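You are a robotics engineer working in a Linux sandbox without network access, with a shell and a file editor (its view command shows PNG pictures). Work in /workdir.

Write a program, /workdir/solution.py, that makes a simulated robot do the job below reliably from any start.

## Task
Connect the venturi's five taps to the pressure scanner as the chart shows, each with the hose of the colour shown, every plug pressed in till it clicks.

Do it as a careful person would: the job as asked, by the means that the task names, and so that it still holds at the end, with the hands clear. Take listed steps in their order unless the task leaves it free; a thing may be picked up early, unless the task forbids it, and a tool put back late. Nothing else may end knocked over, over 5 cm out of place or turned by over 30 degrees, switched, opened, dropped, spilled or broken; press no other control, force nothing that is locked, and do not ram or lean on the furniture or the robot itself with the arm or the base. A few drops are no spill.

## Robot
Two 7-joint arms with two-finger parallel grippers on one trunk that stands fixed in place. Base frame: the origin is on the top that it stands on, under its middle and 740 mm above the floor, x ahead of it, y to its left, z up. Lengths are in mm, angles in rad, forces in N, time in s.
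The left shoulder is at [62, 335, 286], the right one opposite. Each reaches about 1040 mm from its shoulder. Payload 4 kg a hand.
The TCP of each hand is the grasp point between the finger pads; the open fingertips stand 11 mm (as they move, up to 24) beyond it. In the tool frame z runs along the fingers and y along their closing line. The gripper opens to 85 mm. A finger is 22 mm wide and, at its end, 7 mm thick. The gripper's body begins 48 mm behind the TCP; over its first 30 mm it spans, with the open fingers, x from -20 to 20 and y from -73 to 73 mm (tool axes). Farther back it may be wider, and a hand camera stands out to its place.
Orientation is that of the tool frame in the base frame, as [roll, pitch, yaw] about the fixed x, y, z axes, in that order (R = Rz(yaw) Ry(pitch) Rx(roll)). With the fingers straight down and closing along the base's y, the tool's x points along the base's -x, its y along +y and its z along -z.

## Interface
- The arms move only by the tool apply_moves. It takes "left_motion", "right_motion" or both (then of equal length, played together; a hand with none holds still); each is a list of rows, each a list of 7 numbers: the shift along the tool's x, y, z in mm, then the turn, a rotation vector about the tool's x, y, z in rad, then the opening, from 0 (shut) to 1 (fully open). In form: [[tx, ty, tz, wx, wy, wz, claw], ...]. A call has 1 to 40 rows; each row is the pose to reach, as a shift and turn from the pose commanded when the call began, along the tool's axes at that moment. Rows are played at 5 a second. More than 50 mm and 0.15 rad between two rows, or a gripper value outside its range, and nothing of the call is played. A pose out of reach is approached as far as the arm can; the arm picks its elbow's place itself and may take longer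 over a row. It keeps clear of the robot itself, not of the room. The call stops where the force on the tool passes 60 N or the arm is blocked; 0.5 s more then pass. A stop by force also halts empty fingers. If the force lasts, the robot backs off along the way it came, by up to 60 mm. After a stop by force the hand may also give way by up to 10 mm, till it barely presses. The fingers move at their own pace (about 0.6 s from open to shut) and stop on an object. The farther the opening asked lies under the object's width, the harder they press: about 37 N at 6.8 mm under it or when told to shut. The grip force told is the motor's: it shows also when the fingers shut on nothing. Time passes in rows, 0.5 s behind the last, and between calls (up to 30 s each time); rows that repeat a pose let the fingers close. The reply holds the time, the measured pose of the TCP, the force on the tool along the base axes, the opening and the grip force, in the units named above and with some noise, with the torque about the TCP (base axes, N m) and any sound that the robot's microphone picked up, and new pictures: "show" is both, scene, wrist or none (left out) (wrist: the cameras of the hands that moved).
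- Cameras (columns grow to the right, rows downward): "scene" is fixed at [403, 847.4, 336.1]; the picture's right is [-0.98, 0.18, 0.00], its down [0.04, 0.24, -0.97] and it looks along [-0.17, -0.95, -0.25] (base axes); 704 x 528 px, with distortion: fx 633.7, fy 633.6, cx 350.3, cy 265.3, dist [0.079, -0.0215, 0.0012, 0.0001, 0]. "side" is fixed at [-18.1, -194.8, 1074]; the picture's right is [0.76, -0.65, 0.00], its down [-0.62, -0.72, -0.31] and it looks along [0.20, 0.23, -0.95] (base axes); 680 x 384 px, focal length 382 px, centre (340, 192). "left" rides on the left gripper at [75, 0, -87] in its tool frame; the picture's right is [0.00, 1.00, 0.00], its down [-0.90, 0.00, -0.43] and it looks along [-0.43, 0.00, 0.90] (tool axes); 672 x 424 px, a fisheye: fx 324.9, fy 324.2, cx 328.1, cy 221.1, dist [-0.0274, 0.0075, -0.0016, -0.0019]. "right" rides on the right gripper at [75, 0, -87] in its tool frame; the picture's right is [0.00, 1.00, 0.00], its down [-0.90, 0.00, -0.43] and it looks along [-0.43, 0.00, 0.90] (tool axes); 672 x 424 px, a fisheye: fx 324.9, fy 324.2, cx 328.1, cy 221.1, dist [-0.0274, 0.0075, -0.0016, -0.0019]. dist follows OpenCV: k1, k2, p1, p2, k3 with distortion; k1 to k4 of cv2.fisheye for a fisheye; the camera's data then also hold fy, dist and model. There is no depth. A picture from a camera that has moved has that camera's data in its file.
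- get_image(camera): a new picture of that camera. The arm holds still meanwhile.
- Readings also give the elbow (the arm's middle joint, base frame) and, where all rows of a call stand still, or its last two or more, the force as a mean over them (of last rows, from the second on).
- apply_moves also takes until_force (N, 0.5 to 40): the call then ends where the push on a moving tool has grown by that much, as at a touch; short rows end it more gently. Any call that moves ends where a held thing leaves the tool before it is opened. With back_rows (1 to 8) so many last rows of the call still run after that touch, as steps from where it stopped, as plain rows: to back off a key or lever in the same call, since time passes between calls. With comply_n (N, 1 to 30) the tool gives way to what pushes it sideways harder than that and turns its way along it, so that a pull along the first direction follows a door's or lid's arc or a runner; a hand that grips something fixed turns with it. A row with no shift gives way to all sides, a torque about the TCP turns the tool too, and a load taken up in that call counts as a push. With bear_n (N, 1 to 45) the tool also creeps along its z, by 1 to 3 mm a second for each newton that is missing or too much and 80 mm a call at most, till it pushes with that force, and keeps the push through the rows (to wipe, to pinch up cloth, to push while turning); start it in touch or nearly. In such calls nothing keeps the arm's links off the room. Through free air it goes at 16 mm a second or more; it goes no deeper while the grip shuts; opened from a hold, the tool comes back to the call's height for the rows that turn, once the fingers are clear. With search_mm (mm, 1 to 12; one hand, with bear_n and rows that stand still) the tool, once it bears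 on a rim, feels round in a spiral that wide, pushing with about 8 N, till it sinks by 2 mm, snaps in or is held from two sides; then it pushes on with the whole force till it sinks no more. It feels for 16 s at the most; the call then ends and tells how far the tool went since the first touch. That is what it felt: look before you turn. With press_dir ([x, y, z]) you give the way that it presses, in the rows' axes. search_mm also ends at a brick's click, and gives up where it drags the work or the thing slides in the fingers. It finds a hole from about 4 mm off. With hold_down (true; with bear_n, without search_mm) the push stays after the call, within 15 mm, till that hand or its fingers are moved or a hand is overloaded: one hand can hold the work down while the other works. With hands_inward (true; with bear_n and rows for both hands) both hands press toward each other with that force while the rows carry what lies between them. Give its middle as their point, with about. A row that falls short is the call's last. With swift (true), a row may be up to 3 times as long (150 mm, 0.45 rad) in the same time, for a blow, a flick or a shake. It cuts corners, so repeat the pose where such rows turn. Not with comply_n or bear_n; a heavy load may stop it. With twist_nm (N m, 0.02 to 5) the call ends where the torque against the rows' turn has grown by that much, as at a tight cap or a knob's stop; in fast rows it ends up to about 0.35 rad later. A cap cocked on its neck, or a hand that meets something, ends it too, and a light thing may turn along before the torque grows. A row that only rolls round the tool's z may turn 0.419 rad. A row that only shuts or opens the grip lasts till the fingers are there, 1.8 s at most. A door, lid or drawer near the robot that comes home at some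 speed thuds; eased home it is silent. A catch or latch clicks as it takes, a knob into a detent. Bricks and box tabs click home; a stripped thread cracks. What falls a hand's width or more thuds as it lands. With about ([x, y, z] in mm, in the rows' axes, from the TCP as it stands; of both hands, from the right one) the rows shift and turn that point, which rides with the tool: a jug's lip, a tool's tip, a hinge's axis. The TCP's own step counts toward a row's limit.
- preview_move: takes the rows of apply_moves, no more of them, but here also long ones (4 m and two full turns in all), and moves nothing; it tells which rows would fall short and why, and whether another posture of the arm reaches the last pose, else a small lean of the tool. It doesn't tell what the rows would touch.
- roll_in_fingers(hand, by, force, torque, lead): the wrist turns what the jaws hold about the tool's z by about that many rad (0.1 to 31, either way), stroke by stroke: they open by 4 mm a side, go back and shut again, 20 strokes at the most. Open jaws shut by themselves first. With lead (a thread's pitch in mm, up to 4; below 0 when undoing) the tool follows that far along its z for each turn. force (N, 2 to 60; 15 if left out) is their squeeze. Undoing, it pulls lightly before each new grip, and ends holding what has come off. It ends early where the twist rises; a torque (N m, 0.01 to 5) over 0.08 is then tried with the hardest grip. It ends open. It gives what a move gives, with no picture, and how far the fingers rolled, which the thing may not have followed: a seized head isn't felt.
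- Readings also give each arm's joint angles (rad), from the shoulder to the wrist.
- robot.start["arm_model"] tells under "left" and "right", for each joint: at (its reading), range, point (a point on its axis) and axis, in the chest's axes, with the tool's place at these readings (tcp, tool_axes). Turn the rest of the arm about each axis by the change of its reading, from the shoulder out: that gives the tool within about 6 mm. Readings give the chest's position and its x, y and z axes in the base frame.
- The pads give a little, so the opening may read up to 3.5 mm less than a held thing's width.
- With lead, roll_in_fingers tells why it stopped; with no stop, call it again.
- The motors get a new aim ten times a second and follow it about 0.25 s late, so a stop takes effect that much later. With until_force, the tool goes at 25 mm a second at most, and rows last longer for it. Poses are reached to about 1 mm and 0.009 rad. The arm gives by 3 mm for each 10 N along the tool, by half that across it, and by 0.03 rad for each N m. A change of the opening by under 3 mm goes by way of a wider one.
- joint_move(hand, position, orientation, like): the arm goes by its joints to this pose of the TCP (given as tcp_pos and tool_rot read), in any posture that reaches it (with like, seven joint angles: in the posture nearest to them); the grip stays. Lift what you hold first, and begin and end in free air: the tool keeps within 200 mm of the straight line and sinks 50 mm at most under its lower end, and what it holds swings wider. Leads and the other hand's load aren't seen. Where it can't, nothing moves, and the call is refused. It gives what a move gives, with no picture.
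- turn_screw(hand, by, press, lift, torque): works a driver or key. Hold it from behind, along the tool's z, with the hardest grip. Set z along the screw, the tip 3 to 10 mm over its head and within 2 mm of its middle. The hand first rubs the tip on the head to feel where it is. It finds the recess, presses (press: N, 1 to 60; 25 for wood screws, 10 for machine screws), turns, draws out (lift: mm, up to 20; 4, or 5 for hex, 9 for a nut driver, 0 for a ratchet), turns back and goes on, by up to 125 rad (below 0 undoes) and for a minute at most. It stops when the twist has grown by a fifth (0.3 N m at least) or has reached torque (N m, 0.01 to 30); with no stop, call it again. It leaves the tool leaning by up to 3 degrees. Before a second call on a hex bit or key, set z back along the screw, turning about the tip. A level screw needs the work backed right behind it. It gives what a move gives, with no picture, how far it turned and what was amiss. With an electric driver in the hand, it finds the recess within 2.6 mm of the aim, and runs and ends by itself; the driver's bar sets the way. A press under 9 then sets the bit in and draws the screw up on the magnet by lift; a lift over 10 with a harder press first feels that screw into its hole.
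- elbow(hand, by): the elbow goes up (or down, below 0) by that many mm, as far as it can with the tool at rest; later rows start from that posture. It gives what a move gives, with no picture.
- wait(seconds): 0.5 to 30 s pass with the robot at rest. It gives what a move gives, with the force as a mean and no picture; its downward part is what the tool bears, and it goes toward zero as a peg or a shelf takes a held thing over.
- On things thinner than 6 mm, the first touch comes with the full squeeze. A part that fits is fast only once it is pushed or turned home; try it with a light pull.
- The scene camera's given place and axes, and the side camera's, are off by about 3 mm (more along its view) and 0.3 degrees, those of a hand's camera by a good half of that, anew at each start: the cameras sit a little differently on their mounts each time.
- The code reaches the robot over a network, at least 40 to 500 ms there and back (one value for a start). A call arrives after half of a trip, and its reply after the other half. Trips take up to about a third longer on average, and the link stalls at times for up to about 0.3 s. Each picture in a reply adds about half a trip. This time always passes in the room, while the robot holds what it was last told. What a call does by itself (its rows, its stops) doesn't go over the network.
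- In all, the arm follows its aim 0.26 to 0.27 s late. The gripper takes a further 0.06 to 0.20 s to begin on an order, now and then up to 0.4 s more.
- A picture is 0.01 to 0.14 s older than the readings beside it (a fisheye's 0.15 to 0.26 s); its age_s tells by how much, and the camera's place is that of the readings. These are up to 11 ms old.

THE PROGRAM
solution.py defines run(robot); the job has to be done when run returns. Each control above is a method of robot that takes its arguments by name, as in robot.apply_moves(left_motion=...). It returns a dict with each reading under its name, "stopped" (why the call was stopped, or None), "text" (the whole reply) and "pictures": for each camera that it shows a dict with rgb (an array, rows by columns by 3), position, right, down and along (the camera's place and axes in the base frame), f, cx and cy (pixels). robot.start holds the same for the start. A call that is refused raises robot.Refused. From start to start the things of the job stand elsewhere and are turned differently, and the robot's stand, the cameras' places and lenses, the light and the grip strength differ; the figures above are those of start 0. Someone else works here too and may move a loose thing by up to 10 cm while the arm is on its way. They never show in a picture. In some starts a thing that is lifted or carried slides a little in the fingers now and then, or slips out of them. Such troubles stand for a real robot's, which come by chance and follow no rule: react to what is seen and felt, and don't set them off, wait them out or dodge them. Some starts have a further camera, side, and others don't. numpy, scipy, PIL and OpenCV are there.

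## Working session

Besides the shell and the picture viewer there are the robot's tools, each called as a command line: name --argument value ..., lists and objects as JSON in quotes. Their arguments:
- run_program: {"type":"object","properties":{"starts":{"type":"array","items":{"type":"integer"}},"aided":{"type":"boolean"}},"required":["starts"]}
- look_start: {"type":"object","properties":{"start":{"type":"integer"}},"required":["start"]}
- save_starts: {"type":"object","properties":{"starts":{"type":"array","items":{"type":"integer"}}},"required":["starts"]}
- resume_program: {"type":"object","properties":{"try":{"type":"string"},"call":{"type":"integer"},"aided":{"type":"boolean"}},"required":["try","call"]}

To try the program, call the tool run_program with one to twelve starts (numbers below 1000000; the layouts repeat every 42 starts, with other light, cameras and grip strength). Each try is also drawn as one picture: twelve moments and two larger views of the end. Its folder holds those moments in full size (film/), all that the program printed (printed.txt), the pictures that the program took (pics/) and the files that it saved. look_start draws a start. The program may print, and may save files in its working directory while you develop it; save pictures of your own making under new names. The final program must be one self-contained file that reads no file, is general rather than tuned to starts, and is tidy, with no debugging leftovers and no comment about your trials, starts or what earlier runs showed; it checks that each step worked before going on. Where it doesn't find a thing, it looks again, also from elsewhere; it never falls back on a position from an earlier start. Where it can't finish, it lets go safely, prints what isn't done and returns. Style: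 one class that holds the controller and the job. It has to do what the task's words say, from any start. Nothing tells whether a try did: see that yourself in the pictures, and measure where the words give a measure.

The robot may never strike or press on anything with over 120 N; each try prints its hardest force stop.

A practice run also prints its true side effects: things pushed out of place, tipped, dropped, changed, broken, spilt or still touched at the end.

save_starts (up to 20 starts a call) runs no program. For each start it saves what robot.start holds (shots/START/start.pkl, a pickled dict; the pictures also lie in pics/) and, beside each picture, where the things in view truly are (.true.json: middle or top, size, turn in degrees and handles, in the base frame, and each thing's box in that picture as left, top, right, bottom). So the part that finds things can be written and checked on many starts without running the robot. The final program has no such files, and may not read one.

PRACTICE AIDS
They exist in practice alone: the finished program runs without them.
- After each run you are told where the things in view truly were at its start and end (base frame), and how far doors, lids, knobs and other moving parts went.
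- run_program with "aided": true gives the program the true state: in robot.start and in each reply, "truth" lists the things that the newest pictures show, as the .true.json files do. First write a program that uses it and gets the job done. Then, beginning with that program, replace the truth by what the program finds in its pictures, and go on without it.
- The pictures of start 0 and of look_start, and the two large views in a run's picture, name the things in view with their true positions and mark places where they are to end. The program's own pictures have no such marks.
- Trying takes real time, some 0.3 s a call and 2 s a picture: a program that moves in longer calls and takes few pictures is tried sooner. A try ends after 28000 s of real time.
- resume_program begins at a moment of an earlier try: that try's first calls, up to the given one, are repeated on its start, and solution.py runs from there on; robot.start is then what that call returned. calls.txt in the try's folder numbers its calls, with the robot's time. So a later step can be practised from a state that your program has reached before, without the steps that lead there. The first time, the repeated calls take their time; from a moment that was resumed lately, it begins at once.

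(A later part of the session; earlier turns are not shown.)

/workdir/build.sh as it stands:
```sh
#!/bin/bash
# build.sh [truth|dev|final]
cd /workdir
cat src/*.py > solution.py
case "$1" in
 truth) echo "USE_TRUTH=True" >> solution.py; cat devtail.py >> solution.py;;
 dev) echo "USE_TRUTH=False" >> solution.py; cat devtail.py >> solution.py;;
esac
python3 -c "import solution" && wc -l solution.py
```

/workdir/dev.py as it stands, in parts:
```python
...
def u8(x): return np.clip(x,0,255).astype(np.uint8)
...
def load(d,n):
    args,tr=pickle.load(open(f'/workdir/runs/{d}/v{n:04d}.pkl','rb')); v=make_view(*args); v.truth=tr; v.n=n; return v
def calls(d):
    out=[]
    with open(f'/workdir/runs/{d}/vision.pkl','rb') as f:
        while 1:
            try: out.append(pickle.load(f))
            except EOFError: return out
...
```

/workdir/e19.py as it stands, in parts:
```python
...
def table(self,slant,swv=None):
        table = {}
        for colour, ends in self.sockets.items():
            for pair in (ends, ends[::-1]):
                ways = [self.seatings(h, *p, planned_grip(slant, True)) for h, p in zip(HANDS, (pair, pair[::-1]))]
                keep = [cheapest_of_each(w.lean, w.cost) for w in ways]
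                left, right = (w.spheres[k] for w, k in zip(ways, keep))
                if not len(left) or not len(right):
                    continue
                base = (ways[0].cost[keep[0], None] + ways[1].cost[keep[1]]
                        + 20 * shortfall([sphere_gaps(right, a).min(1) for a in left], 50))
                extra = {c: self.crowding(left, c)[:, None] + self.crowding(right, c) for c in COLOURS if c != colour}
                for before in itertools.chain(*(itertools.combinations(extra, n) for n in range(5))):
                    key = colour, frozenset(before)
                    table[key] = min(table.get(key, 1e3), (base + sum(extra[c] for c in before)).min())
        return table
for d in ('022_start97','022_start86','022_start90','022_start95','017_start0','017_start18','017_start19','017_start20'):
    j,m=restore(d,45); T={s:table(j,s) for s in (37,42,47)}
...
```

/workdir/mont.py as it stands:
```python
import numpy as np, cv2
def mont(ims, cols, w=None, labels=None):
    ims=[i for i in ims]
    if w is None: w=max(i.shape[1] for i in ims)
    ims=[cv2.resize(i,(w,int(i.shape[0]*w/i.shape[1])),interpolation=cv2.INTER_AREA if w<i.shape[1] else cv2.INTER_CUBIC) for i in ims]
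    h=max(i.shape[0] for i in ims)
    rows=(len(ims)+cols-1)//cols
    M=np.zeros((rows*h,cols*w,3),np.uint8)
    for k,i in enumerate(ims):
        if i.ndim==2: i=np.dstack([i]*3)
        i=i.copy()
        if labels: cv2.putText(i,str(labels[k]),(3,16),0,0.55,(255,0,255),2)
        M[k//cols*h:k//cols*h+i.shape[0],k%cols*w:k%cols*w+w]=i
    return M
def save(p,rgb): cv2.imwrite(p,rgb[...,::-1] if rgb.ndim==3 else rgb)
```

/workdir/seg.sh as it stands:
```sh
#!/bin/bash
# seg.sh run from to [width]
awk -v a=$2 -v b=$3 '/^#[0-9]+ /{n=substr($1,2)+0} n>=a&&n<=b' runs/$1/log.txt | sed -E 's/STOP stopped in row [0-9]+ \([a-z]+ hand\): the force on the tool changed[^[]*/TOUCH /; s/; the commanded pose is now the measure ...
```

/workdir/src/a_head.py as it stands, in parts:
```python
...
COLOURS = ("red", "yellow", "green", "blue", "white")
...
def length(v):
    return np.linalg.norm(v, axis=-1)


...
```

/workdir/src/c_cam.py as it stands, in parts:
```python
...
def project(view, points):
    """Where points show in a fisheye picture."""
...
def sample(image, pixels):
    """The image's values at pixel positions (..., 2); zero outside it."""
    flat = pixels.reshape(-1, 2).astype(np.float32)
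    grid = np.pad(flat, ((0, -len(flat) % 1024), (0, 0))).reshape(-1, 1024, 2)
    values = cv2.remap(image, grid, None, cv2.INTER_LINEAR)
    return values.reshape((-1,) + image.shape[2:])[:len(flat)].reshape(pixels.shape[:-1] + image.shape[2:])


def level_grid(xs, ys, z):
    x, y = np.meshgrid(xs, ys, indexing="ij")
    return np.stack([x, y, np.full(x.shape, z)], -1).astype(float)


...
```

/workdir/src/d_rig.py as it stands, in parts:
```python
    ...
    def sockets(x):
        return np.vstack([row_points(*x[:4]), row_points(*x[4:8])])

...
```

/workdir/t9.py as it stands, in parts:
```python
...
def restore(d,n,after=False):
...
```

```bash
cd /workdir && ./seg.sh 022_start87 48 78 240; echo; ./seg.sh 022_start88 52 82 280
```

```text
#48 111s joint l [449.2 137.9 287.9] F[1. 1. 0.] w85.3 q[ 0.2 0.47 0. 1.4 -0.36 1.52 -0.04] 
#49 115s joint l [346.6 -62.5 231. ] F[-0. 0. -1.] w85.3 q[ 0.63 0.69 0.03 1.3 -0.55 1.53 -0.89] 
 = hanging_plug {centre=[ 221.43 -106.84 159.04] axis=[ 0.37 -0.1 -0.92] score=0.92} 
#51 117s wait 
 = hanging_plug {centre=[ 221.88 -106.47 159.24] axis=[ 0.36 -0.11 -0.93] score=0.92} 
 = plan_meeting {cost=3.23 socket={right:[254.85 319.91 50.06] left:[374.87 264.89 48.2 ]} lean={right:0.00 left:0.00} yaw=48.00 spot=[ 240. -110. 180.]} 
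#53 119s joint r [178.5 -97.8 354.8] F[ 0. -0. -1.] w4.1 q[ 1.11 -0.12 0.01 1.82 0. 1.45 1.83] 
#54 121s joint l [318.9 -23.1 231.7] F[ 0. 1. -1.] w85.3 q[ 0.58 0.45 0.09 1.74 -0.7 1.22 -1. ] 
 = hanging_plug {centre=[ 242.65 -112.51 180.01] axis=[ 0.4 -0.1 -0.91] score=0.95} 
#56 123s apply r [176.2 -94.9 354.4] F[ 0. -0. -0.] w4.1 
 = hanging_plug {centre=[ 234.2 -108.29 178.29] axis=[ 0.37 -0.08 -0.92] score=0.95} 
#58 124s wait 
 = hanging_plug {centre=[ 238.19 -109.39 179.03] axis=[ 0.4 -0.08 -0.91] score=0.95} 
#60 127s apply l [273.3 -72.3 212.5] F[-0. -1. 1.] w85.3 
 = hanging_plug {centre=[ 236.59 -108.9 178.91] axis=[ 0.38 -0.09 -0.92] score=0.96} 
#62 129s apply l [ 239.4 -102.9 198.4] F[0. 0. 0.] w85.3 
 = hanging_plug {centre=[ 235.56 -112.54 178.06] axis=[ 0.38 -0.12 -0.92] score=0.96} 
#64 131s wait ['heard: thud']
 = hanging_plug {centre=[ 229.06 -112.71 179.12] axis=[ 0.32 -0.11 -0.94] score=0.96} 
#66 133s wait 
 = hanging_plug {centre=[ 238.88 -107.63 180.21] axis=[ 0.38 -0.09 -0.92] score=0.96} 
#68 134s wait 
 = hanging_plug {centre=[ 238.83 -109.59 180.17] axis=[ 0.38 -0.11 -0.92] score=0.96} 
#70 136s apply l [ 241.8 -103.4 199.6] F[-0. 0. 1.] w85.3 
#71 138s apply l [ 241.8 -103.5 199.7] F[-0. 0. 0.] w16.1 
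 = held_plug {centre=[ 6.33 0.7 20.47] axis=[0.68 0. 0.73] score=0.92} 
>> plug_in [red]
>> let_go [right]
#73 141s apply l [ 241.2 -103.1 300.4] F[ 0. 0. -0.] w16.1 r [146.7 -90.9 330.5] F[ 0. 0. -0.] w4.1 
#74 143s apply r [146.8 -90.8 330.6] F[-1. -1. 0.] w85.0 
#75 144s apply r [ 96.7 -84.4 382.1] F[-0. 1. 0.] w85.0 
>> take_other_end [red left]
 = held_plug {centre=[ 6.34 0.69 20.48] axis=[0.68 0. 0.74] score=0.96} 
 = plan_meeting {cost=3.95 socket={left:[254.85 319.91 50.06] right:[374.87 264.89 48.2 ]} lean={left:75.00 right:330.00} yaw=312.00 spot=[ 330. -140. 180.]} 
#77 149s joint r [ 120. -185.3 443.4] F[1. 1. 0.] w85.0 q[ 1.15 -0.36 -0.01 1.7 -0. 1.81 1.77] 
#78 152s joint r [ 293.5 -260.3 419.4] F[ 0. 1. -0.] w85.0 q[ 0.28 -0.16 0. 1.65 -0. 1.66 1.71] 

#52 125s joint l [393.5 -69.9 349.7] F[-0. -0. -1.] w16.0 q[ 0.55 0.6 -0.69 1.02 0.37 1.64 -1.95] 
#53 129s joint r [ 359.4 -423.3 317.2] F[0. 0. 1.] w85.0 q[-0.29 0.13 0.23 1.72 -0.21 1.46 1.24] 
#54 133s joint r [ 369.6 -333.9 269.8] F[-1. -0. 0.] w85.0 q[-0.12 0.23 0.31 1.84 -0.42 1.42 0.32] 
#55 136s joint r [ 365.9 -251.5 231.8] F[ 1. 1. -0.] w85.0 q[ 0.07 0.33 0.42 1.96 -0.62 1.37 -0.61] 
 = hanging_plug {centre=[396.3 -39.1 199.58] axis=[-0.08 -0.13 -0.99] score=0.51} 
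#57 139s wait 
 = hanging_plug {centre=[395.98 -37.9 199.42] axis=[-0.08 -0.14 -0.99] score=0.51} 
 = plan_meeting {cost=11.75 socket={left:[375.16 159.89 48.52] right:[254.85 50.24 50.02]} lean={left:90.00 right:180.00} yaw=192.00 spot=[280. 170. 180.]} 
#59 152s joint l [466.8 64.1 342.1] F[-0. -1. -1.] w16.0 q[ 0.44 0.38 -0.43 1.35 0.41 1.4 -1.02] 
#60 156s joint l [489.1 229.3 338.1] F[-0. 1. -1.] w16.0 q[ 0.27 0.17 -0.27 1.67 0.49 1.17 -0.12] 
#61 160s joint l [439.7 385.2 319.8] F[ 0. 1. -0.] w16.0 q[ 0.09 -0.04 -0.09 2. 0.52 0.92 0.83] 
#62 163s joint l [590. 335.6 455.1] F[ 0. -0. -0.] w16.0 q[-0.15 -0.08 -0.27 2.02 1.17 0.26 0.67] 
REFUSED joint_move it found no way there; nothing moved [-0.15, -0.079, -0.269, 2.018, 1.173, 0.258, 0.674] [-0.669, -0.107, -0.713, 2.035, 1.846, -0.681, 0.485] [0.068, 0.332, 0.422, 1.96, -0.625, 1.367, -0.609] left
#63 172s apply l [504.5 109.6 434.9] F[-0. -0. -1.] w16.0 
#64 176s joint l [240.4 140. 317. ] F[-1. -0. -0.] w16.0 q[-1. -0.12 -1.01 2.05 2.52 -1.46 0.29] 
#65 177s joint l [308.7 184.3 330.6] F[ 0. 0. -1.] w16.0 q[-1.21 -0.36 -1.28 1.8 2.8 -1.46 0.2 ] 
#66 181s joint r [ 232.4 -235.8 239.6] F[ 1. -0. 1.] w85.0 q[ 0.46 0.23 0.19 1.99 -0.14 1.46 0.06] 
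#67 184s joint r [ 237.5 -268. 281.2] F[-0. 0. 0.] w85.0 q[ 0.85 0.13 -0.03 2.02 0.33 1.55 0.74] 
#68 186s joint r [293.4 -84.5 259.9] F[-0. -1. -0.] w85.0 q[ 0.99 0.42 -0.51 1.86 0.75 1.53 0.82] 
#69 188s joint r [165. 146. 232.2] F[ 0. -1. 0.] w85.0 q[ 1.12 0.68 -0.99 1.7 1.16 1.48 0.9 ] 
 = hanging_plug {centre=[389.17 140.73 147.84] axis=[-0.09 -0.17 -0.98] score=0.70} 
#71 191s wait 
 = hanging_plug {centre=[393.88 140.8 146.02] axis=[-0.13 -0.18 -0.98] score=0.68} 
#73 197s apply l [194.8 212.7 365.3] F[ 0. 0. -0.] w16.0 
 = hanging_plug {centre=[284.68 169.17 181.63] axis=[-0.16 -0.19 -0.97] score=0.69} 
#75 200s apply r [233.8 156.5 215.4] F[0. 1. 0.] w85.0 
 = hanging_plug {centre=[279.75 169.86 180.81] axis=[-0.18 -0.19 -0.96] score=0.67} 
#77 202s wait 
 = hanging_plug {centre=[280.22 170.02 180.82] axis=[-0.19 -0.19 -0.96] score=0.67} 
#79 204s apply r [266.9 166.3 203.8] F[-0. -1. -0.] w85.0 ['right hand out of reach, approached as far as the arm can: row 3 (row 3: the arm would meet the other arm; short by 7.0 mm and 0.0 rad)']
Setback: the hand did not get to the hanging plug
>> withdraw []
#80 205s apply l [194.7 212.4 371.3] F[ 1. -0. -1.] w16.0 r [266.5 166.3 204.1] F[-1. 0. -0.] w85.0 ['right hand out of reach, approached as far as the arm can: row 1 (row 1: the arm would meet the other arm; short by 15.0 mm and 0.0 rad)']
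>> take_other_end [white left]
 = held_plug {centre=[ 1.04 -0.42 25.18] axis=[ 0.7 -0.01 0.71] score=0.66} 
 = plan_meeting {cost=1.70 socket={left:[375.16 159.89 48.52] right:[254.85 50.24 50.02]} lean={left:60.00 right:150.00} yaw=144.00 spot=[ 240. -110. 180.]} 
#82 210s joint r [279.8 46.9 234.6] F[0. 1. 0.] w85.0 q[ 0.6 0.46 -1.1 2. 1.14 1.17 1.09] 
```

```bash
cd /workdir && cat vw.py | head -30; python3 vw.py 022_start88 2 672 56 70 && cp tmp/a.png tmp/b.png && python3 vw.py 022_start87 2 672 63 65
```

```text
from dev import *
# vw.py run cols width n1 n2 ...
d,cols,w=sys.argv[1],int(sys.argv[2]),int(sys.argv[3]); ns=list(map(int,sys.argv[4:]))
cv2.imwrite('tmp/a.png',mont([u8(load(d,n).rgb)[...,::-1] for n in ns],cols,w,ns))
```

View /workdir/tmp/b.png

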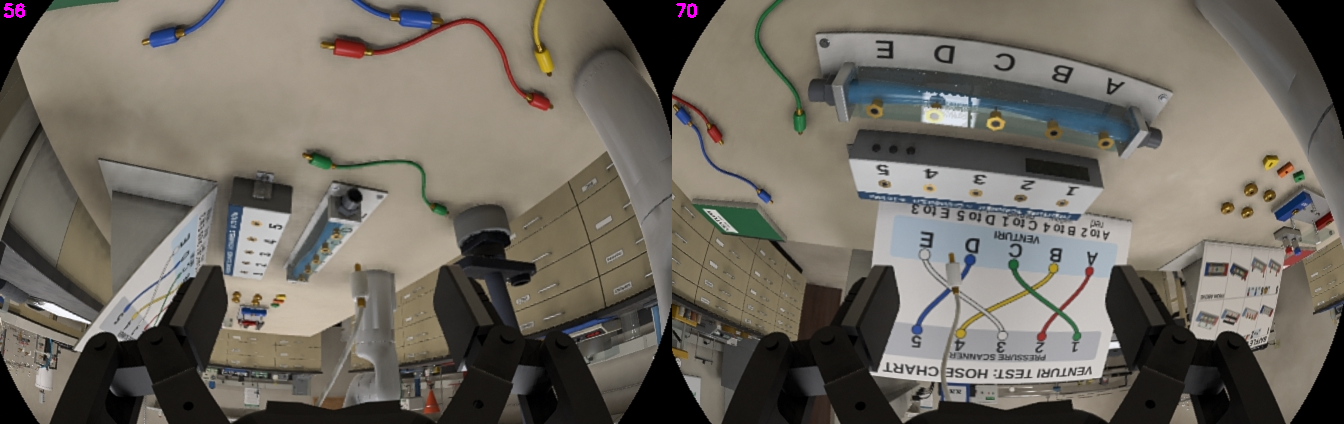

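View /workdir/tmp/a.png

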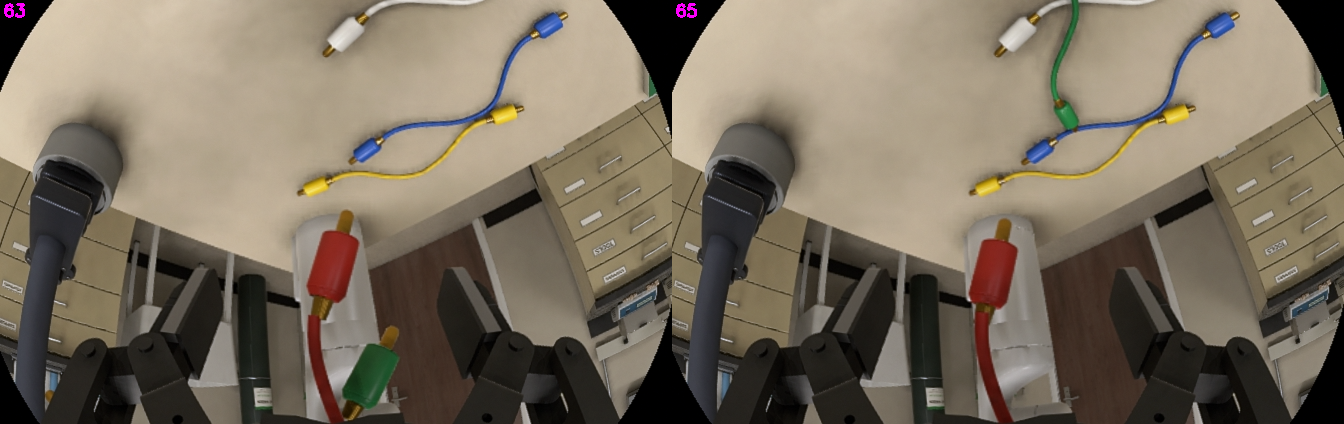

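```bash
cd /workdir && ./seg.sh 022_start87 26 48 330; ls runs/022_start87 | head -30
```

```text
#27 62s joint r [352.8 176.6 222.5] F[-0. 0. 0.] w85.1 q[ 0.59 0.64 -0.89 1.62 0.97 0.9 -1.36] 
#28 65s joint r [391.1 197.2 215.5] F[ 1. -1. -1.] w85.1 q[ 0.73 0.79 -0.77 1.21 0.8 1.22 -0.42] 
#29 69s joint r [383.1 213.4 206.5] F[ 1. 1. -1.] w85.1 q[ 0.86 0.96 -0.68 0.8 0.65 1.55 0.51] 
#30 72s joint r [339.2 231.9 206.6] F[ 0. -0. 1.] w85.1 q[ 1.02 1.12 -0.54 0.38 0.45 1.88 1.47] 
#31 74s wait 
 = adjust_rows [[[254.85 209.91 50.06 0. ] [374.84 209.89 48.2 -0.03]] {left:[-0.13 -0.61 2.11 -0. 0. -0. ] right:[ 0.21 0.67 -1. -0. 0. -0. ]} [5 4 5 4 4 5 5 5 5 5]] 
 = choose_order [red white yellow green blue] 
>> pick [red]
#33 79s joint r [402.6 34.4 303.3] F[-0. 0. -0.] w85.1 q[ 0.71 0.66 -0.27 0.98 0.17 1.74 2.09] 
#34 81s joint r [ 339.9 -173.3 336.3] F[ 1. -0. -0.] w85.1 q[ 0.36 0.2 -0.04 1.57 -0.11 1.6 2.69] 
#35 83s wait 
 = lying_plugs [{centre=[540.97 -46.54 7.97] axis=[ 0.97 -0.25 -0.01] score=0.88} {centre=[331.18 5.94 7.98] axis=[-0.97 0.23 -0. ] score=0.86}] 
 = plan_pick {hold={centre=[371.63 -14.93 7.99] axis=[-0.64 0.77 -0. ] index=1 cost=3.50 opening=30.00} hand=right grip={centre=[ 0. 0. 17.] axis=[1. 0. 0.]} lean=[0. 0. 1.] costs=[ 9.72 9.68 9.68 9.74 9.79 11.01 11.9 11.68 11.14]} 
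#37 86s joint r [371.6 -97.3 248.6] F[-0. -0. -0.] w85.1 q[ 0.56 0.34 -0.04 1.66 -0.05 1.27 2.07] 
#38 89s joint r [371.8 -15.2 164.5] F[-0. -0. -0.] w85.1 q[ 0.77 0.47 -0.02 1.73 0.01 0.94 1.46] 
 = plug_near {centre=[331.06 5.59 7.49] axis=[-0.97 0.24 -0.01] score=0.95} 
#40 92s apply r [371.1 -16. 84.9] F[ 0. 1. -0.] w85.1 
 = plug_near {centre=[331.51 5.65 7.46] axis=[-0.97 0.24 -0.01] score=0.95} 
#42 94s apply r [371.4 -16.5 50. ] F[-0. -1. 1.] w29.7 
#43 96s apply r [371.2 -15.7 24.3] F[1. 0. 1.] w29.7 {'until_force': 8} 
#44 98s apply r [371.2 -15.6 24.5] F[ 0. -0. -0.] w4.3 
#45 102s apply r [372.2 -15.7 304.2] F[-0. 0. -1.] w4.1 
>> take_other_end [red right]
 = plan_meeting {cost=0.38 socket={right:[254.85 319.91 50.06] left:[374.87 264.89 48.2 ]} lean={right:0.00 left:0.00} yaw=24.00 spot=[ 240. -110. 180.]} 
#46 105s joint r [159.8 -93.8 334.4] F[ 0. -0. -0.] w4.1 q[ 1.14 -0.12 -0.02 1.88 -0. 1.38 1.77] 
#47 108s joint l [439.1 347.8 336.9] F[-0. -1. -1.] w85.3 q[-0.23 0.25 -0.04 1.49 -0.17 1.52 0.79] 
#48 111s joint l [449.2 137.9 287.9] F[1. 1. 0.] w85.3 q[ 0.2 0.47 0. 1.4 -0.36 1.52 -0.04] 
calls.txt
film
film.png
log.txt
pics
printed.txt
solution.py
state.pkl
v0010.pkl
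v0014.pkl
v0017.pkl
v0021.pkl
v0026.pkl
v0032.pkl
v0036.pkl
v0039.pkl
v0041.pkl
v0050.pkl
v0052.pkl
v0055.pkl
v0057.pkl
v0059.pkl
v0061.pkl
v0063.pkl
v0065.pkl
v0067.pkl
v0069.pkl
v0072.pkl
v0076.pkl
v0086.pkl
```

```bash
cd /workdir && python3 vw.py 022_start87 2 672 36 41 50 55; ls runs/022_start87/film
```

```text
00_0s.png
01_40s.png
02_61s.png
03_98s.png
04_143s.png
05_208s.png
06_263s.png
07_368s.png
08_508s.png
09_663s.png
10_736s.png
11_823s.png
```

View /workdir/tmp/a.png

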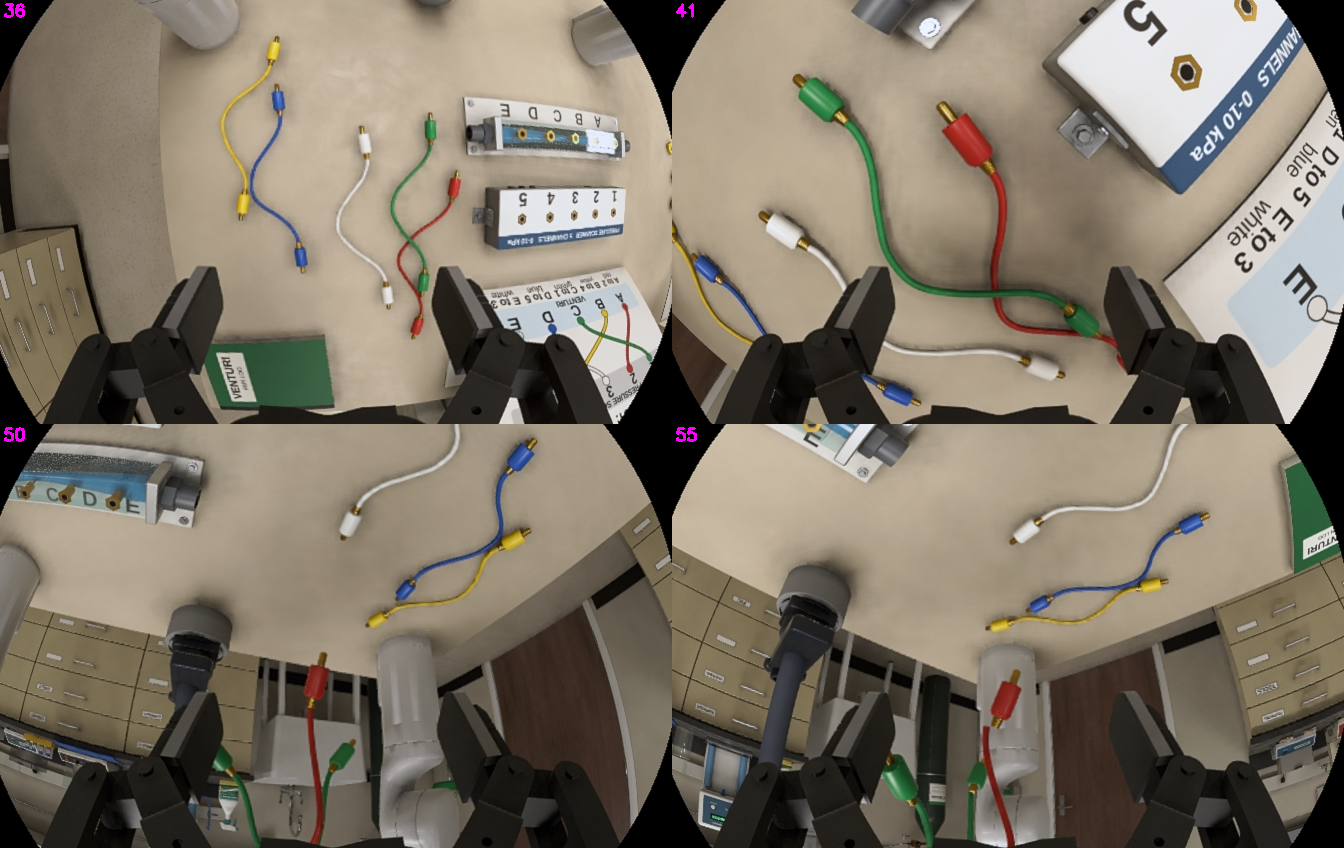

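```bash
cd /workdir && cat dev.py && ls shots | tr '\n' ' ' && ls runs | tr '\n' ' ' && sed -n '/def choose_order/,/def carries/p' src/n_plan.py && cat t9.py res.py
```

```text
import glob,pickle,json,sys,time
for f in sorted(glob.glob('/workdir/src/[a-l]_*.py')): exec(compile(open(f).read(),f,'exec'))
from mont import *
np.set_printoptions(precision=2,suppress=True,linewidth=170)
def views(d): return [make_view(v['pic'],v['hand'],np.zeros(6),np.ones(3),v['tools'],v['body']) for v in pickle.load(open(d+'/views.pkl','rb'))]
def u8(x): return np.clip(x,0,255).astype(np.uint8)
def truth(i):
    T={}
    for f in glob.glob(f'/workdir/shots/{i}/pics/000_*.true.json'):
        for t in json.load(open(f))['things']: T[(t['name'],tuple(t['centre']))]=t
    return list(T.values())
def load(d,n):
    args,tr=pickle.load(open(f'/workdir/runs/{d}/v{n:04d}.pkl','rb')); v=make_view(*args); v.truth=tr; v.n=n; return v
def calls(d):
    out=[]
    with open(f'/workdir/runs/{d}/vision.pkl','rb') as f:
        while 1:
            try: out.append(pickle.load(f))
            except EOFError: return out
def nums(a): return [x[1] for x in (a if isinstance(a,list) else [a])]
def crop(v,c,mm=40,size=200,img=None,marks=()):
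    p=project(v,c); r=mm/length(c-v.place)*v.focal[0]; k=size/(2*r)
    M=np.array([[k,0,size/2-k*p[0]],[0,k,size/2-k*p[1]]])
    im=cv2.warpAffine(u8(v.rgb)[...,::-1] if img is None else img,M,(size,size),flags=cv2.INTER_CUBIC)
    if im.ndim==2: im=np.dstack([im]*3)
    for pts,col in marks:
        for q in pts.reshape(-1,2): cv2.circle(im,np.clip((q*k+M[:,2])*16,-1e5,1e5).astype(int).tolist(),14,col,-1,cv2.LINE_AA,4)
    return im
def tplugs(v,colour): return [t for t in v.truth if t['name']==colour+' hose plug']
def true_grip(views,col,hand,near=None):
    p,R=views[0].tools[hand][:2]
    ts=[t for v in views for t in tplugs(v,col) if length(p-t['centre'])<50]
    if not ts: return None
    t=ts[0]; c=(t['centre']-p)@R; s=np.arange(-180,180,.5); loc=np.c_[np.sin(np.radians(s)),0*s,np.cos(np.radians(s))]; ax=loc@R.T
    hose=[h for v in views for h in v.truth if h['name']==col+' pressure hose']
    k=np.array(hose[0]['corners'],float); k=k[np.abs(length(k-t['centre'])-26).argmin()]
    e=np.abs(angle(ax,-UP)-t['tilt'])+0.1*angle(ax,t['centre']-k)
    i=e.argmin(); return Record(centre=c-6*loc[i],axis=loc[i],slant=s[i],tilt=t['tilt'],raw=c)
0 1 10 11 12 13 14 15 16 17 18 19 2 20 21 22 23 24 25 26 27 3 4 5 6 7 8 9 003_start0 004_start0 005_start0 006_start0 007_start1 008_start11 008_start16 008_start17 008_start3 008_start4 008_start7 009_start0 009_start1 009_start2 010_start2 011_start0 011_start10 011_start11 011_start12 011_start2 011_start3 011_start4 011_start5 011_start6 011_start7 011_start8 011_start9 012_start6 013_start6 014_start6 015_start0 015_start10 015_start11 015_start12 015_start13 015_start14 015_start15 015_start2 015_start3 015_start4 015_start5 015_start6 016_start0 017_start0 017_start15 017_start16 017_start17 017_start18 017_start19 017_start20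 017_start21 017_start22 017_start23 017_start24 017_start25 018_start1 018_start26 018_start27 018_start42 018_start44 018_start54 018_start57 018_start65 018_start66 018_start7 018_start8 018_start9 019_start7 020_start45 020_start46 020_start47 020_start48 020_start52 020_start53 020_start55 020_start56 021_start55 022_start100 022_start101 022_start86 022_start87 022_start88 022_start89 022_start90 022_start94 022_start95 022_start96 022_start97 022_start98     def choose_order(self):
        """The order of the hoses that leaves the hands the most room beside those already connected."""
        table = {}
        for colour, ends in self.sockets.items():
            for pair in (ends, ends[::-1]):
                ways = [self.seatings(h, *p, planned_grip(PICK_SLANT, True)) for h, p in zip(HANDS, (pair, pair[::-1]))]
                keep = [cheapest_of_each(w.lean, w.cost) for w in ways]
                left, right = (w.spheres[k] for w, k in zip(ways, keep))
                if not len(left) or not len(right):
                    continue
                base = (ways[0].cost[keep[0], None] + ways[1].cost[keep[1]]
                        + 20 * shortfall([sphere_gaps(right, a).min(1) for a in left], 50))
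                extra = {c: self.crowding(left, c)[:, None] + self.crowding(right, c) for c in COLOURS if c != colour}
                for before in itertools.chain(*(itertools.combinations(extra, n) for n in range(5))):
                    key = colour, frozenset(before)
                    table[key] = min(table.get(key, 1e3), (base + sum(extra[c] for c in before)).min())
        return min(itertools.permutations(COLOURS),
                   key=lambda order: sum(table.get((c, frozenset(order[:i])), 1e3) ** 2 for i, c in enumerate(order)))

    def carries(self, hand, socket, other, grip, meeting):
import sys,pickle,time
exec(open('solution.py').read())
from mock import *
SAVE=False
def restore(d,n,after=False):
    i=int(d.split('start')[1])%42
    m=Mock(globals(),i); m.start['text']=m.r['text']=''; m.start['stopped']=m.r['stopped']=None
    j=HoseJob(m)
    with open(f'runs/{d}/state.pkl','rb') as f:
        while 1:
            try: k,s,r=pickle.load(f)
            except EOFError: break
            if k<=n: state,R=s,r
    vars(j).update(state); m.r=dict(R,text='',stopped=None); j.reading=m.r; j.aim={h:j.pose(h) for h in HANDS}
    return j,m
def slack(self,hand,q,floor=TRAVEL_FLOOR):
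    arm, other, width = self.arms[hand], self.body(OTHER[hand]), self.width(hand)
    if self.held[OTHER[hand]]:
        other = np.vstack([other, hanging_spheres(*self.pose(OTHER[hand]), self.held[OTHER[hand]]) - [0, 0, 0, 25]])
    place, axes, points, _ = forward(arm, q)
    spheres = hand_spheres(place, axes, width)
    terms = [self.clearance(hand, q, width, other) - 20,self.clearance(hand, q, width) - 20,self.clearance(hand, q, width,self.body(OTHER[hand])) - 20, (spheres[..., 2] - spheres[..., 3]).min(1) - floor,
             (box_distance(spheres[..., :3], self.boxes[0]) - spheres[..., 3]).min(1) - 70,
             points[:, 3, 2] - 380, (70 if self.held[hand] else 100) - angle(axes[:, :, 2], -UP)]
    return np.stack(terms, 1)
if __name__=='__main__':
  for d,n,kind in (('015_start5',232,0),('015_start13',234,0),('015_start13',237,0),('015_start15',334,1),('015_start6',368,1)):
    j,m=restore(d,n); print(d,n,'start',j.pose('right')[0],j.joints('right'),slack(j,'right',j.joints('right')))
    if not kind: g=j.meeting.start['right']; print('  goal',forward(j.arms['right'],g)[0],g,slack(j,'right',g))
    res=[]
    for t in range(6):
        j,m=restore(d,n); j.random=np.random.default_rng(t); t0=time.time(); out=sys.stdout; sys.stdout=open('/dev/null','w'); c0=j.count
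        try:
            j.park('right') if kind else j.travel('right',g); r='ok%d'%(j.count-c0)
        except RuntimeError as e: r='FAIL'
        sys.stdout=out; res.append(f'{r} {time.time()-t0:.1f}')
    print('  ',res)
# res.py RUNDIRNAME CALL 'code' : builds solution.py that restores the job's state and runs code (j = job)
import sys,pickle,base64,os,subprocess,textwrap
d,n,code=sys.argv[1],int(sys.argv[2]),sys.argv[3]
subprocess.run(['./build.sh','dev'])
state={}
if os.path.exists(f'runs/{d}/state.pkl'):
    with open(f'runs/{d}/state.pkl','rb') as f:
        while 1:
            try: k,s,r=pickle.load(f)
            except EOFError: break
            if k<=n: state=s
            elif 'aim2' not in state: state['aim2']=s['aim']
    state['aim']=state.pop('aim2',state['aim'])
state['count']=n
open('solution.py','a').write(f'''
def run(robot):
    sys.stdout = open('log.txt', 'w', buffering=1)
    j = HoseJob(robot)
    vars(j).update(pickle.loads(__import__('base64').b64decode({base64.b64encode(pickle.dumps(state))!r})))
    try:
{textwrap.indent(code,' '*8)}
    except Exception: traceback.print_exc(file=sys.stdout)
    print('END', j.done, j.latched, j.reading['clock'], round(time.time() - T0))
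''')
subprocess.run(['python3','-c','import solution'])
```

```bash
cd /workdir && cat > e22.py <<'E'
from dev import *
import os
ims=[];lab=[]
for d in sorted(os.listdir('runs')):
    if d[:3] not in ('017','018','022'): continue
    cs=[c for c in calls(d) if c[0]=='lying_plugs']
    n=cs[0][1][0][1]
    v=load(d,n)
    g=level_grid(np.arange(620,60,-2.),np.arange(120,-480,-2.),4)
    ims.append(u8(sample(v.rgb,project(v,g)))[...,::-1].copy()); lab.append(d[2]+d[9:])
cv2.imwrite('tmp/a.png',mont(ims,6,260,lab))
E
python3 e22.py; cat > e23.py <<'E'
from t9 import *
import inspect,textwrap
src=open('src/n_plan.py').read()
a=src.index('    def choose_order'); b=src.index('        return min(itertools.permutations(COLOURS)')
exec(textwrap.dedent(src[a:b]).replace('choose_order','tbl')+'    return table\n')
for d in ('022_start86','022_start87','022_start88','022_start89','022_start90','022_start97','022_start98'):
    j,m=restore(d,36); t=tbl(j)
    cost=lambda o:[t.get((c,frozenset(o[:i])),1e3) for i,c in enumerate(o)]
    tot=lambda o:sum(x*x for x in cost(o))
    P=list(itertools.permutations(COLOURS)); o=min(P,key=tot)
    print(d,j.sockets['green'][0].round(),[c[0] for c in o],np.round(cost(o),1))
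    print('   ',' '.join(f'{a[0]}<{b[0]}:{max(cost(min((p for p in P if p.index(a)<p.index(b)),key=tot))):.1f}' for b,a in itertools.combinations(o,2)))
E
./build.sh dev; python3 e23.py
```

```text
1675 solution.py
022_start86 [255. 210.  50.] ['r', 'w', 'y', 'g', 'b'] [0.7 0.4 0.8 0.  1.2]
    w<r:1.2 y<r:7.7 g<r:9.3 b<r:7.7 y<w:7.7 g<w:9.3 b<w:7.7 g<y:9.3 b<y:7.7 b<g:1.2
022_start87 [255. 210.  50.] ['r', 'w', 'y', 'g', 'b'] [0.  0.  0.8 0.  1.7]
    w<r:1.7 y<r:4.2 g<r:4.2 b<r:4.2 y<w:4.2 g<w:4.2 b<w:4.2 g<y:4.2 b<y:4.2 b<g:1.7
022_start88 [255. 160.  50.] ['w', 'r', 'y', 'g', 'b'] [0.  0.7 1.4 0.  2.6]
    r<w:2.6 y<w:7.8 g<w:10.0 b<w:6.4 y<r:7.8 g<r:10.0 b<r:6.4 g<y:10.0 b<y:6.4 b<g:2.6
022_start89 [255. 160.  50.] ['w', 'r', 'y', 'g', 'b'] [0.  0.7 1.3 0.  2.6]
    r<w:2.6 y<w:7.8 g<w:3.4 b<w:6.4 y<r:7.8 g<r:3.4 b<r:6.4 g<y:3.4 b<y:6.4 b<g:2.6
022_start90 [205. 210.  50.] ['r', 'w', 'y', 'g', 'b'] [1.9 1.  3.4 0.  0.4]
    w<r:4.9 y<r:8.0 g<r:11.4 b<r:8.1 y<w:8.0 g<w:11.4 b<w:8.1 g<y:12.8 b<y:8.1 b<g:3.4
022_start97 [255. 160.  50.] ['r', 'w', 'y', 'g', 'b'] [0.  0.2 1.3 0.  2.6]
    w<r:2.6 y<r:7.8 g<r:2.7 b<r:6.4 y<w:7.8 g<w:2.7 b<w:6.4 g<y:2.7 b<y:6.4 b<g:2.6
022_start98 [255. 210.  50.] ['r', 'w', 'y', 'g', 'b'] [0.9 1.  2.8 0.  1.8]
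    w<r:2.8 y<r:7.7 g<r:9.2 b<r:7.7 y<w:7.7 g<w:9.2 b<w:7.7 g<y:9.2 b<y:7.7 b<g:2.8
```

View /workdir/tmp/a.png

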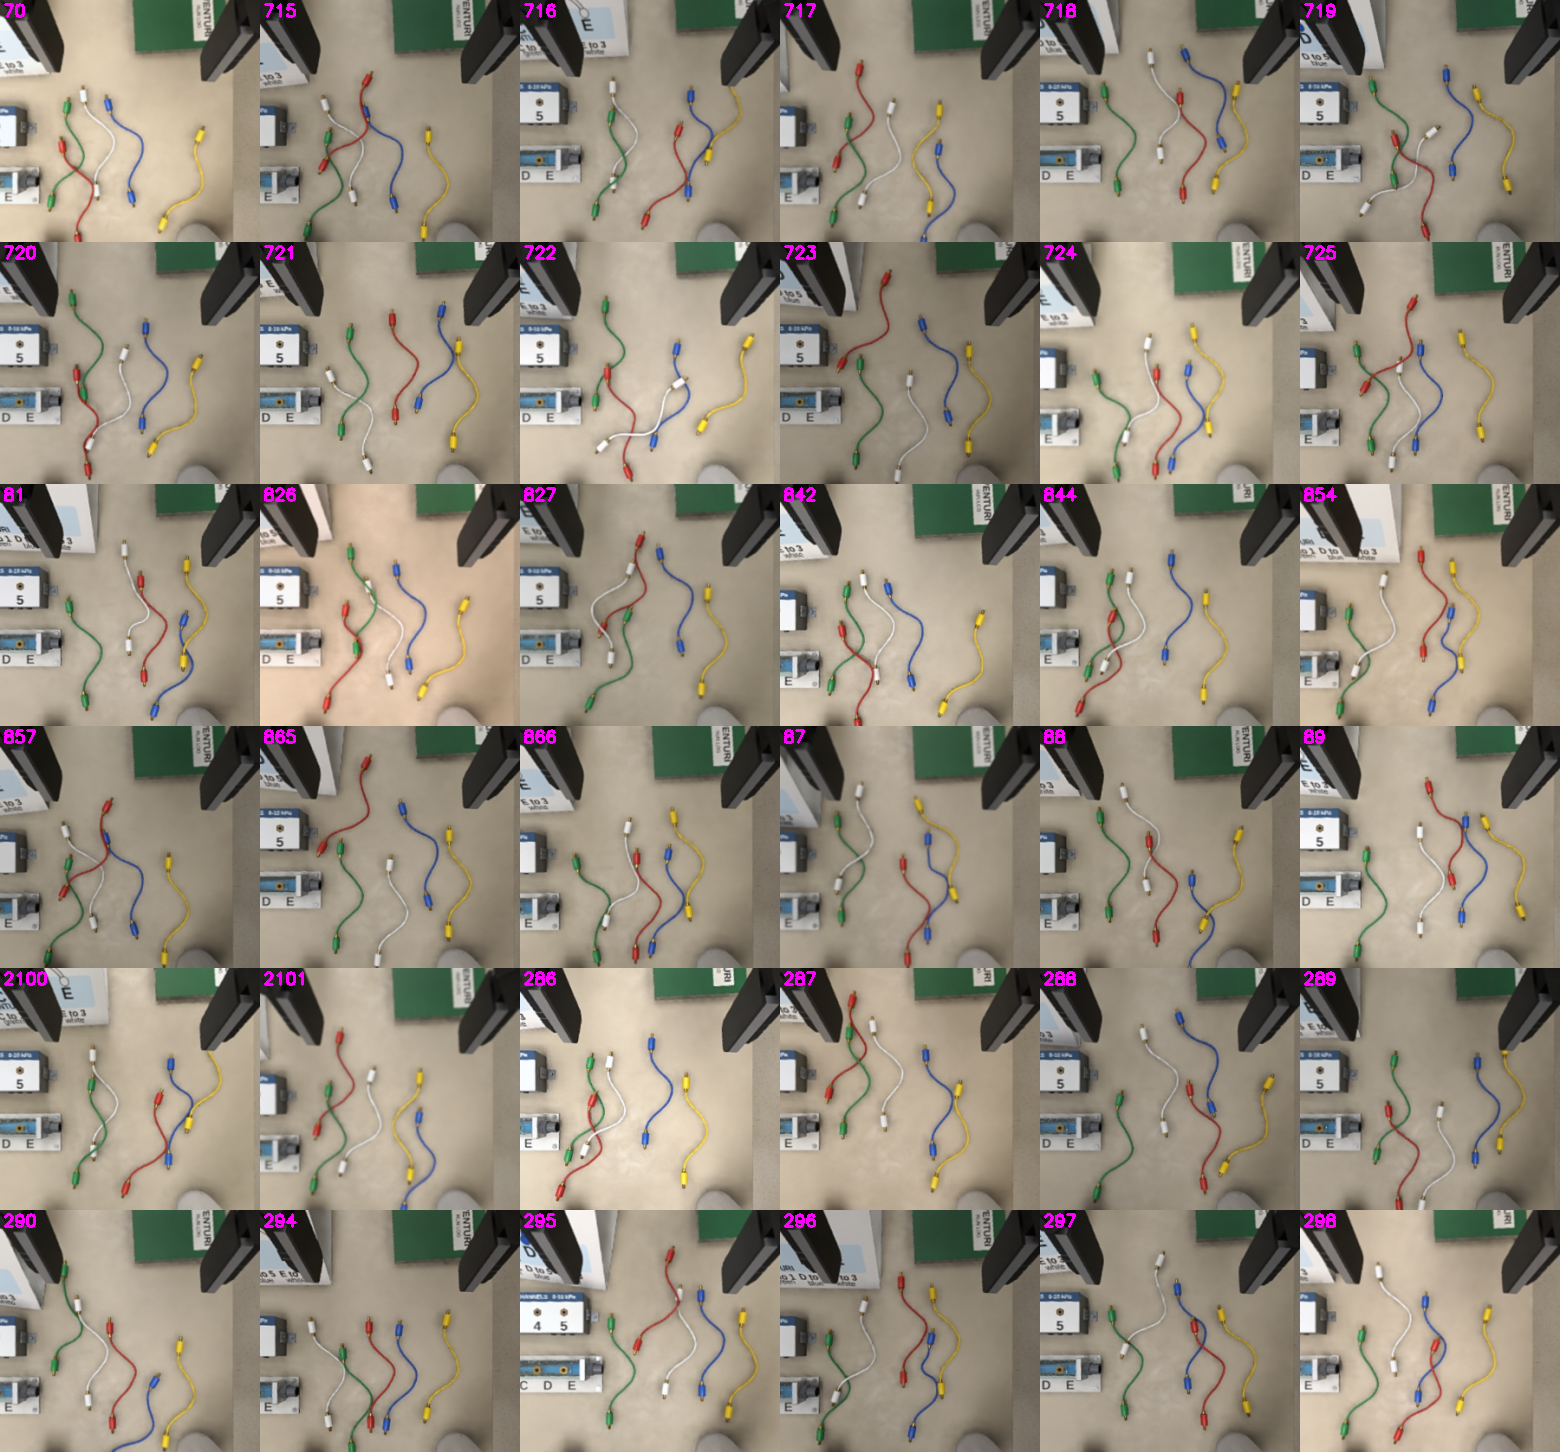

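```bash
cd /workdir && grep -c thud runs/01[178]*/log.txt runs/015*/log.txt runs/022*/log.txt | grep -v ':0'; cat > e24.py <<'E'
from dev import *
import os
rows=[]
for d in sorted(os.listdir('runs')):
    if d[:3] not in ('017','018','022','020'): continue
    cs=[c for c in calls(d) if c[0]=='hanging_plug']
    for a,b in zip(cs,cs[1:]):
        if a[1][3]==150 and b[1][3]==40 and a[2]:
            rows.append((a[1][1],a[2].score,length(b[2].centre-b[1][2].centre) if b[2] else -1,b[2].score if b[2] else 0,d,a[1][0][1]))
for r in sorted(rows,key=lambda r:r[1])[:28]: print('%s %.2f err %.0f next %.2f %s %d'%r)
print(len(rows), np.percentile([r[2] for r in rows],[50,90,99,100]))
E
python3 e24.py
```

```text
runs/011_start11/log.txt:1
runs/011_start6/log.txt:1
runs/017_start24/log.txt:1
runs/022_start87/log.txt:1
white 0.46 err -1 next 0.00 020_start53 277
white 0.51 err 5 next 0.56 022_start87 159
white 0.54 err 7 next 0.66 020_start53 199
white 0.56 err 4 next 0.60 022_start101 124
white 0.58 err 4 next 0.57 020_start53 313
white 0.58 err 2 next 0.72 022_start86 140
white 0.58 err 3 next 0.61 018_start44 124
white 0.60 err 6 next 0.66 017_start19 61
white 0.61 err 3 next 0.57 017_start20 61
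white 0.61 err 3 next 0.66 017_start16 61
yellow 0.62 err 4 next 0.67 020_start48 279
white 0.62 err 1 next 0.75 020_start55 215
white 0.62 err 1 next 0.62 020_start46 59
green 0.62 err 4 next 0.69 018_start54 308
green 0.62 err 18 next 0.56 018_start26 268
white 0.63 err 6 next 0.66 017_start21 118
white 0.63 err 9 next 0.68 022_start95 180
white 0.63 err 4 next 0.76 018_start66 123
white 0.63 err 6 next 0.51 020_start56 78
white 0.63 err 3 next 0.82 022_start89 60
white 0.63 err 5 next 0.67 017_start17 125
white 0.63 err 10 next 0.64 020_start45 326
yellow 0.63 err 4 next 0.70 020_start48 355
white 0.64 err 2 next 0.62 018_start54 143
white 0.64 err 11 next 0.67 020_start52 194
white 0.64 err 4 next 0.64 018_start26 143
white 0.65 err 4 next 0.74 022_start97 117
white 0.65 err 6 next 0.75 020_start48 169
269 [ 5.51 10.66 17.22 19.94]
```

```bash
cd /workdir && grep -n thud runs/017_start24/log.txt | cut -c1-200; n=$(grep thud runs/017_start24/log.txt | sed -E 's/^#([0-9]+).*/\1/'); ./seg.sh 017_start24 $((n-14)) $((n+3)) 260
```

```text
142:#123 274s joint l [407.  316.3 336. ] F[ 1.  0. -0.] w84.8 q[-0.07  0.3   0.03  1.46 -0.15  1.68 -0.95]   ['heard: thud, thud']
#109 246s joint r [ 252.4 -157.5 277.3] F[-0. -0. -1.] w85.3 q[-0.02 -0.08 -0.46 2.05 -0.25 1.2 0.9 ] 
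#110 249s joint r [ 233.6 -119.9 218.8] F[-0. 0. -0.] w85.3 q[ 0.01 0.29 -0.55 2.02 -0.28 1.17 1.66] 
#111 252s joint r [190.9 -84.2 165.5] F[ 1. -1. -0.] w85.3 q[ 0.04 0.69 -0.66 1.98 -0.27 1.14 2.38] 
 = plug_near {centre=[173.42 -79.72 7.27] axis=[-0.97 0.23 -0.02] score=0.68} 
#113 254s apply r [189.9 -83.2 83.3] F[0. 1. 0.] w85.3 
 = plug_near {centre=[172.98 -79.6 6.73] axis=[-0.97 0.23 -0.01] score=0.71} 
#115 255s apply r [189.9 -83.4 47.6] F[-0. 0. -0.] w25.1 
#116 258s apply r [190.9 -84.4 24. ] F[ 1. -1. 4.] w25.1 {'until_force': 8} 
#117 260s apply r [190.8 -84.2 24.3] F[ 1. -1. 4.] w15.8 
 = held_plug {centre=[ 1.51 0.37 25.15] axis=[0.67 0.01 0.74] score=0.72} 
#119 265s apply r [191.3 -84.1 304.9] F[-0. -0. 0.] w15.8 
>> take_other_end [white right]
 = held_plug {centre=[ 1.24 0.24 25.77] axis=[0.69 0.02 0.73] score=0.63} 
 = plan_meeting {cost=2.64 socket={right:[205.16 100.01 50.33] left:[325.03 210.03 48.99]} lean={right:180.00 left:315.00} yaw=0.00 spot=[220. 20. 180.]} 
#121 269s joint r [ 155.7 -115. 301.2] F[-1. 1. -0.] w15.8 q[-0.02 0.55 -1.38 1.77 0.12 1.61 2.22] 
#122 272s joint r [172.3 -62.1 349.5] F[ 0. -0. -1.] w15.8 q[ 0.01 0.65 -1.98 1.74 0.59 1.67 2.18] 
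#123 274s joint l [407. 316.3 336. ] F[ 1. 0. -0.] w84.8 q[-0.07 0.3 0.03 1.46 -0.15 1.68 -0.95] ['heard: thud, thud']
#124 277s joint l [353.7 103.7 290.9] F[ 0. 0. -1.] w84.8 q[ 0.49 0.57 0.08 1.32 -0.29 1.84 -0.4 ] 
#125 278s joint l [337.4 19.2 231.7] F[-0. 0. -0.] w84.8 q[ 0.62 0.69 0.05 1.3 -0.36 1.7 -0.52] 
 = hanging_plug {centre=[268.24 5.75 175.08] axis=[ 0.11 -0.14 -0.98] score=0.67} 
```

```bash
cd /workdir && python3 vw.py 017_start24 3 520 112 120 126; grep "'green pressure hose'" -c runs/017_start24/log.txt; grep -A6 'pick \[green' runs/017_start24/log.txt | grep lying | cut -c1-300
```

```text
0
  = lying_plugs [{hand=right n=223} green] -> [{centre=[223.29 -26.01   7.9 ] axis=[ 0.89  0.45 -0.  ] score=0.60} {centre=[  29.98 -122.33    7.94] axis=[-0.89 -0.46 -0.01] score=0.55}] (0.3s)
```

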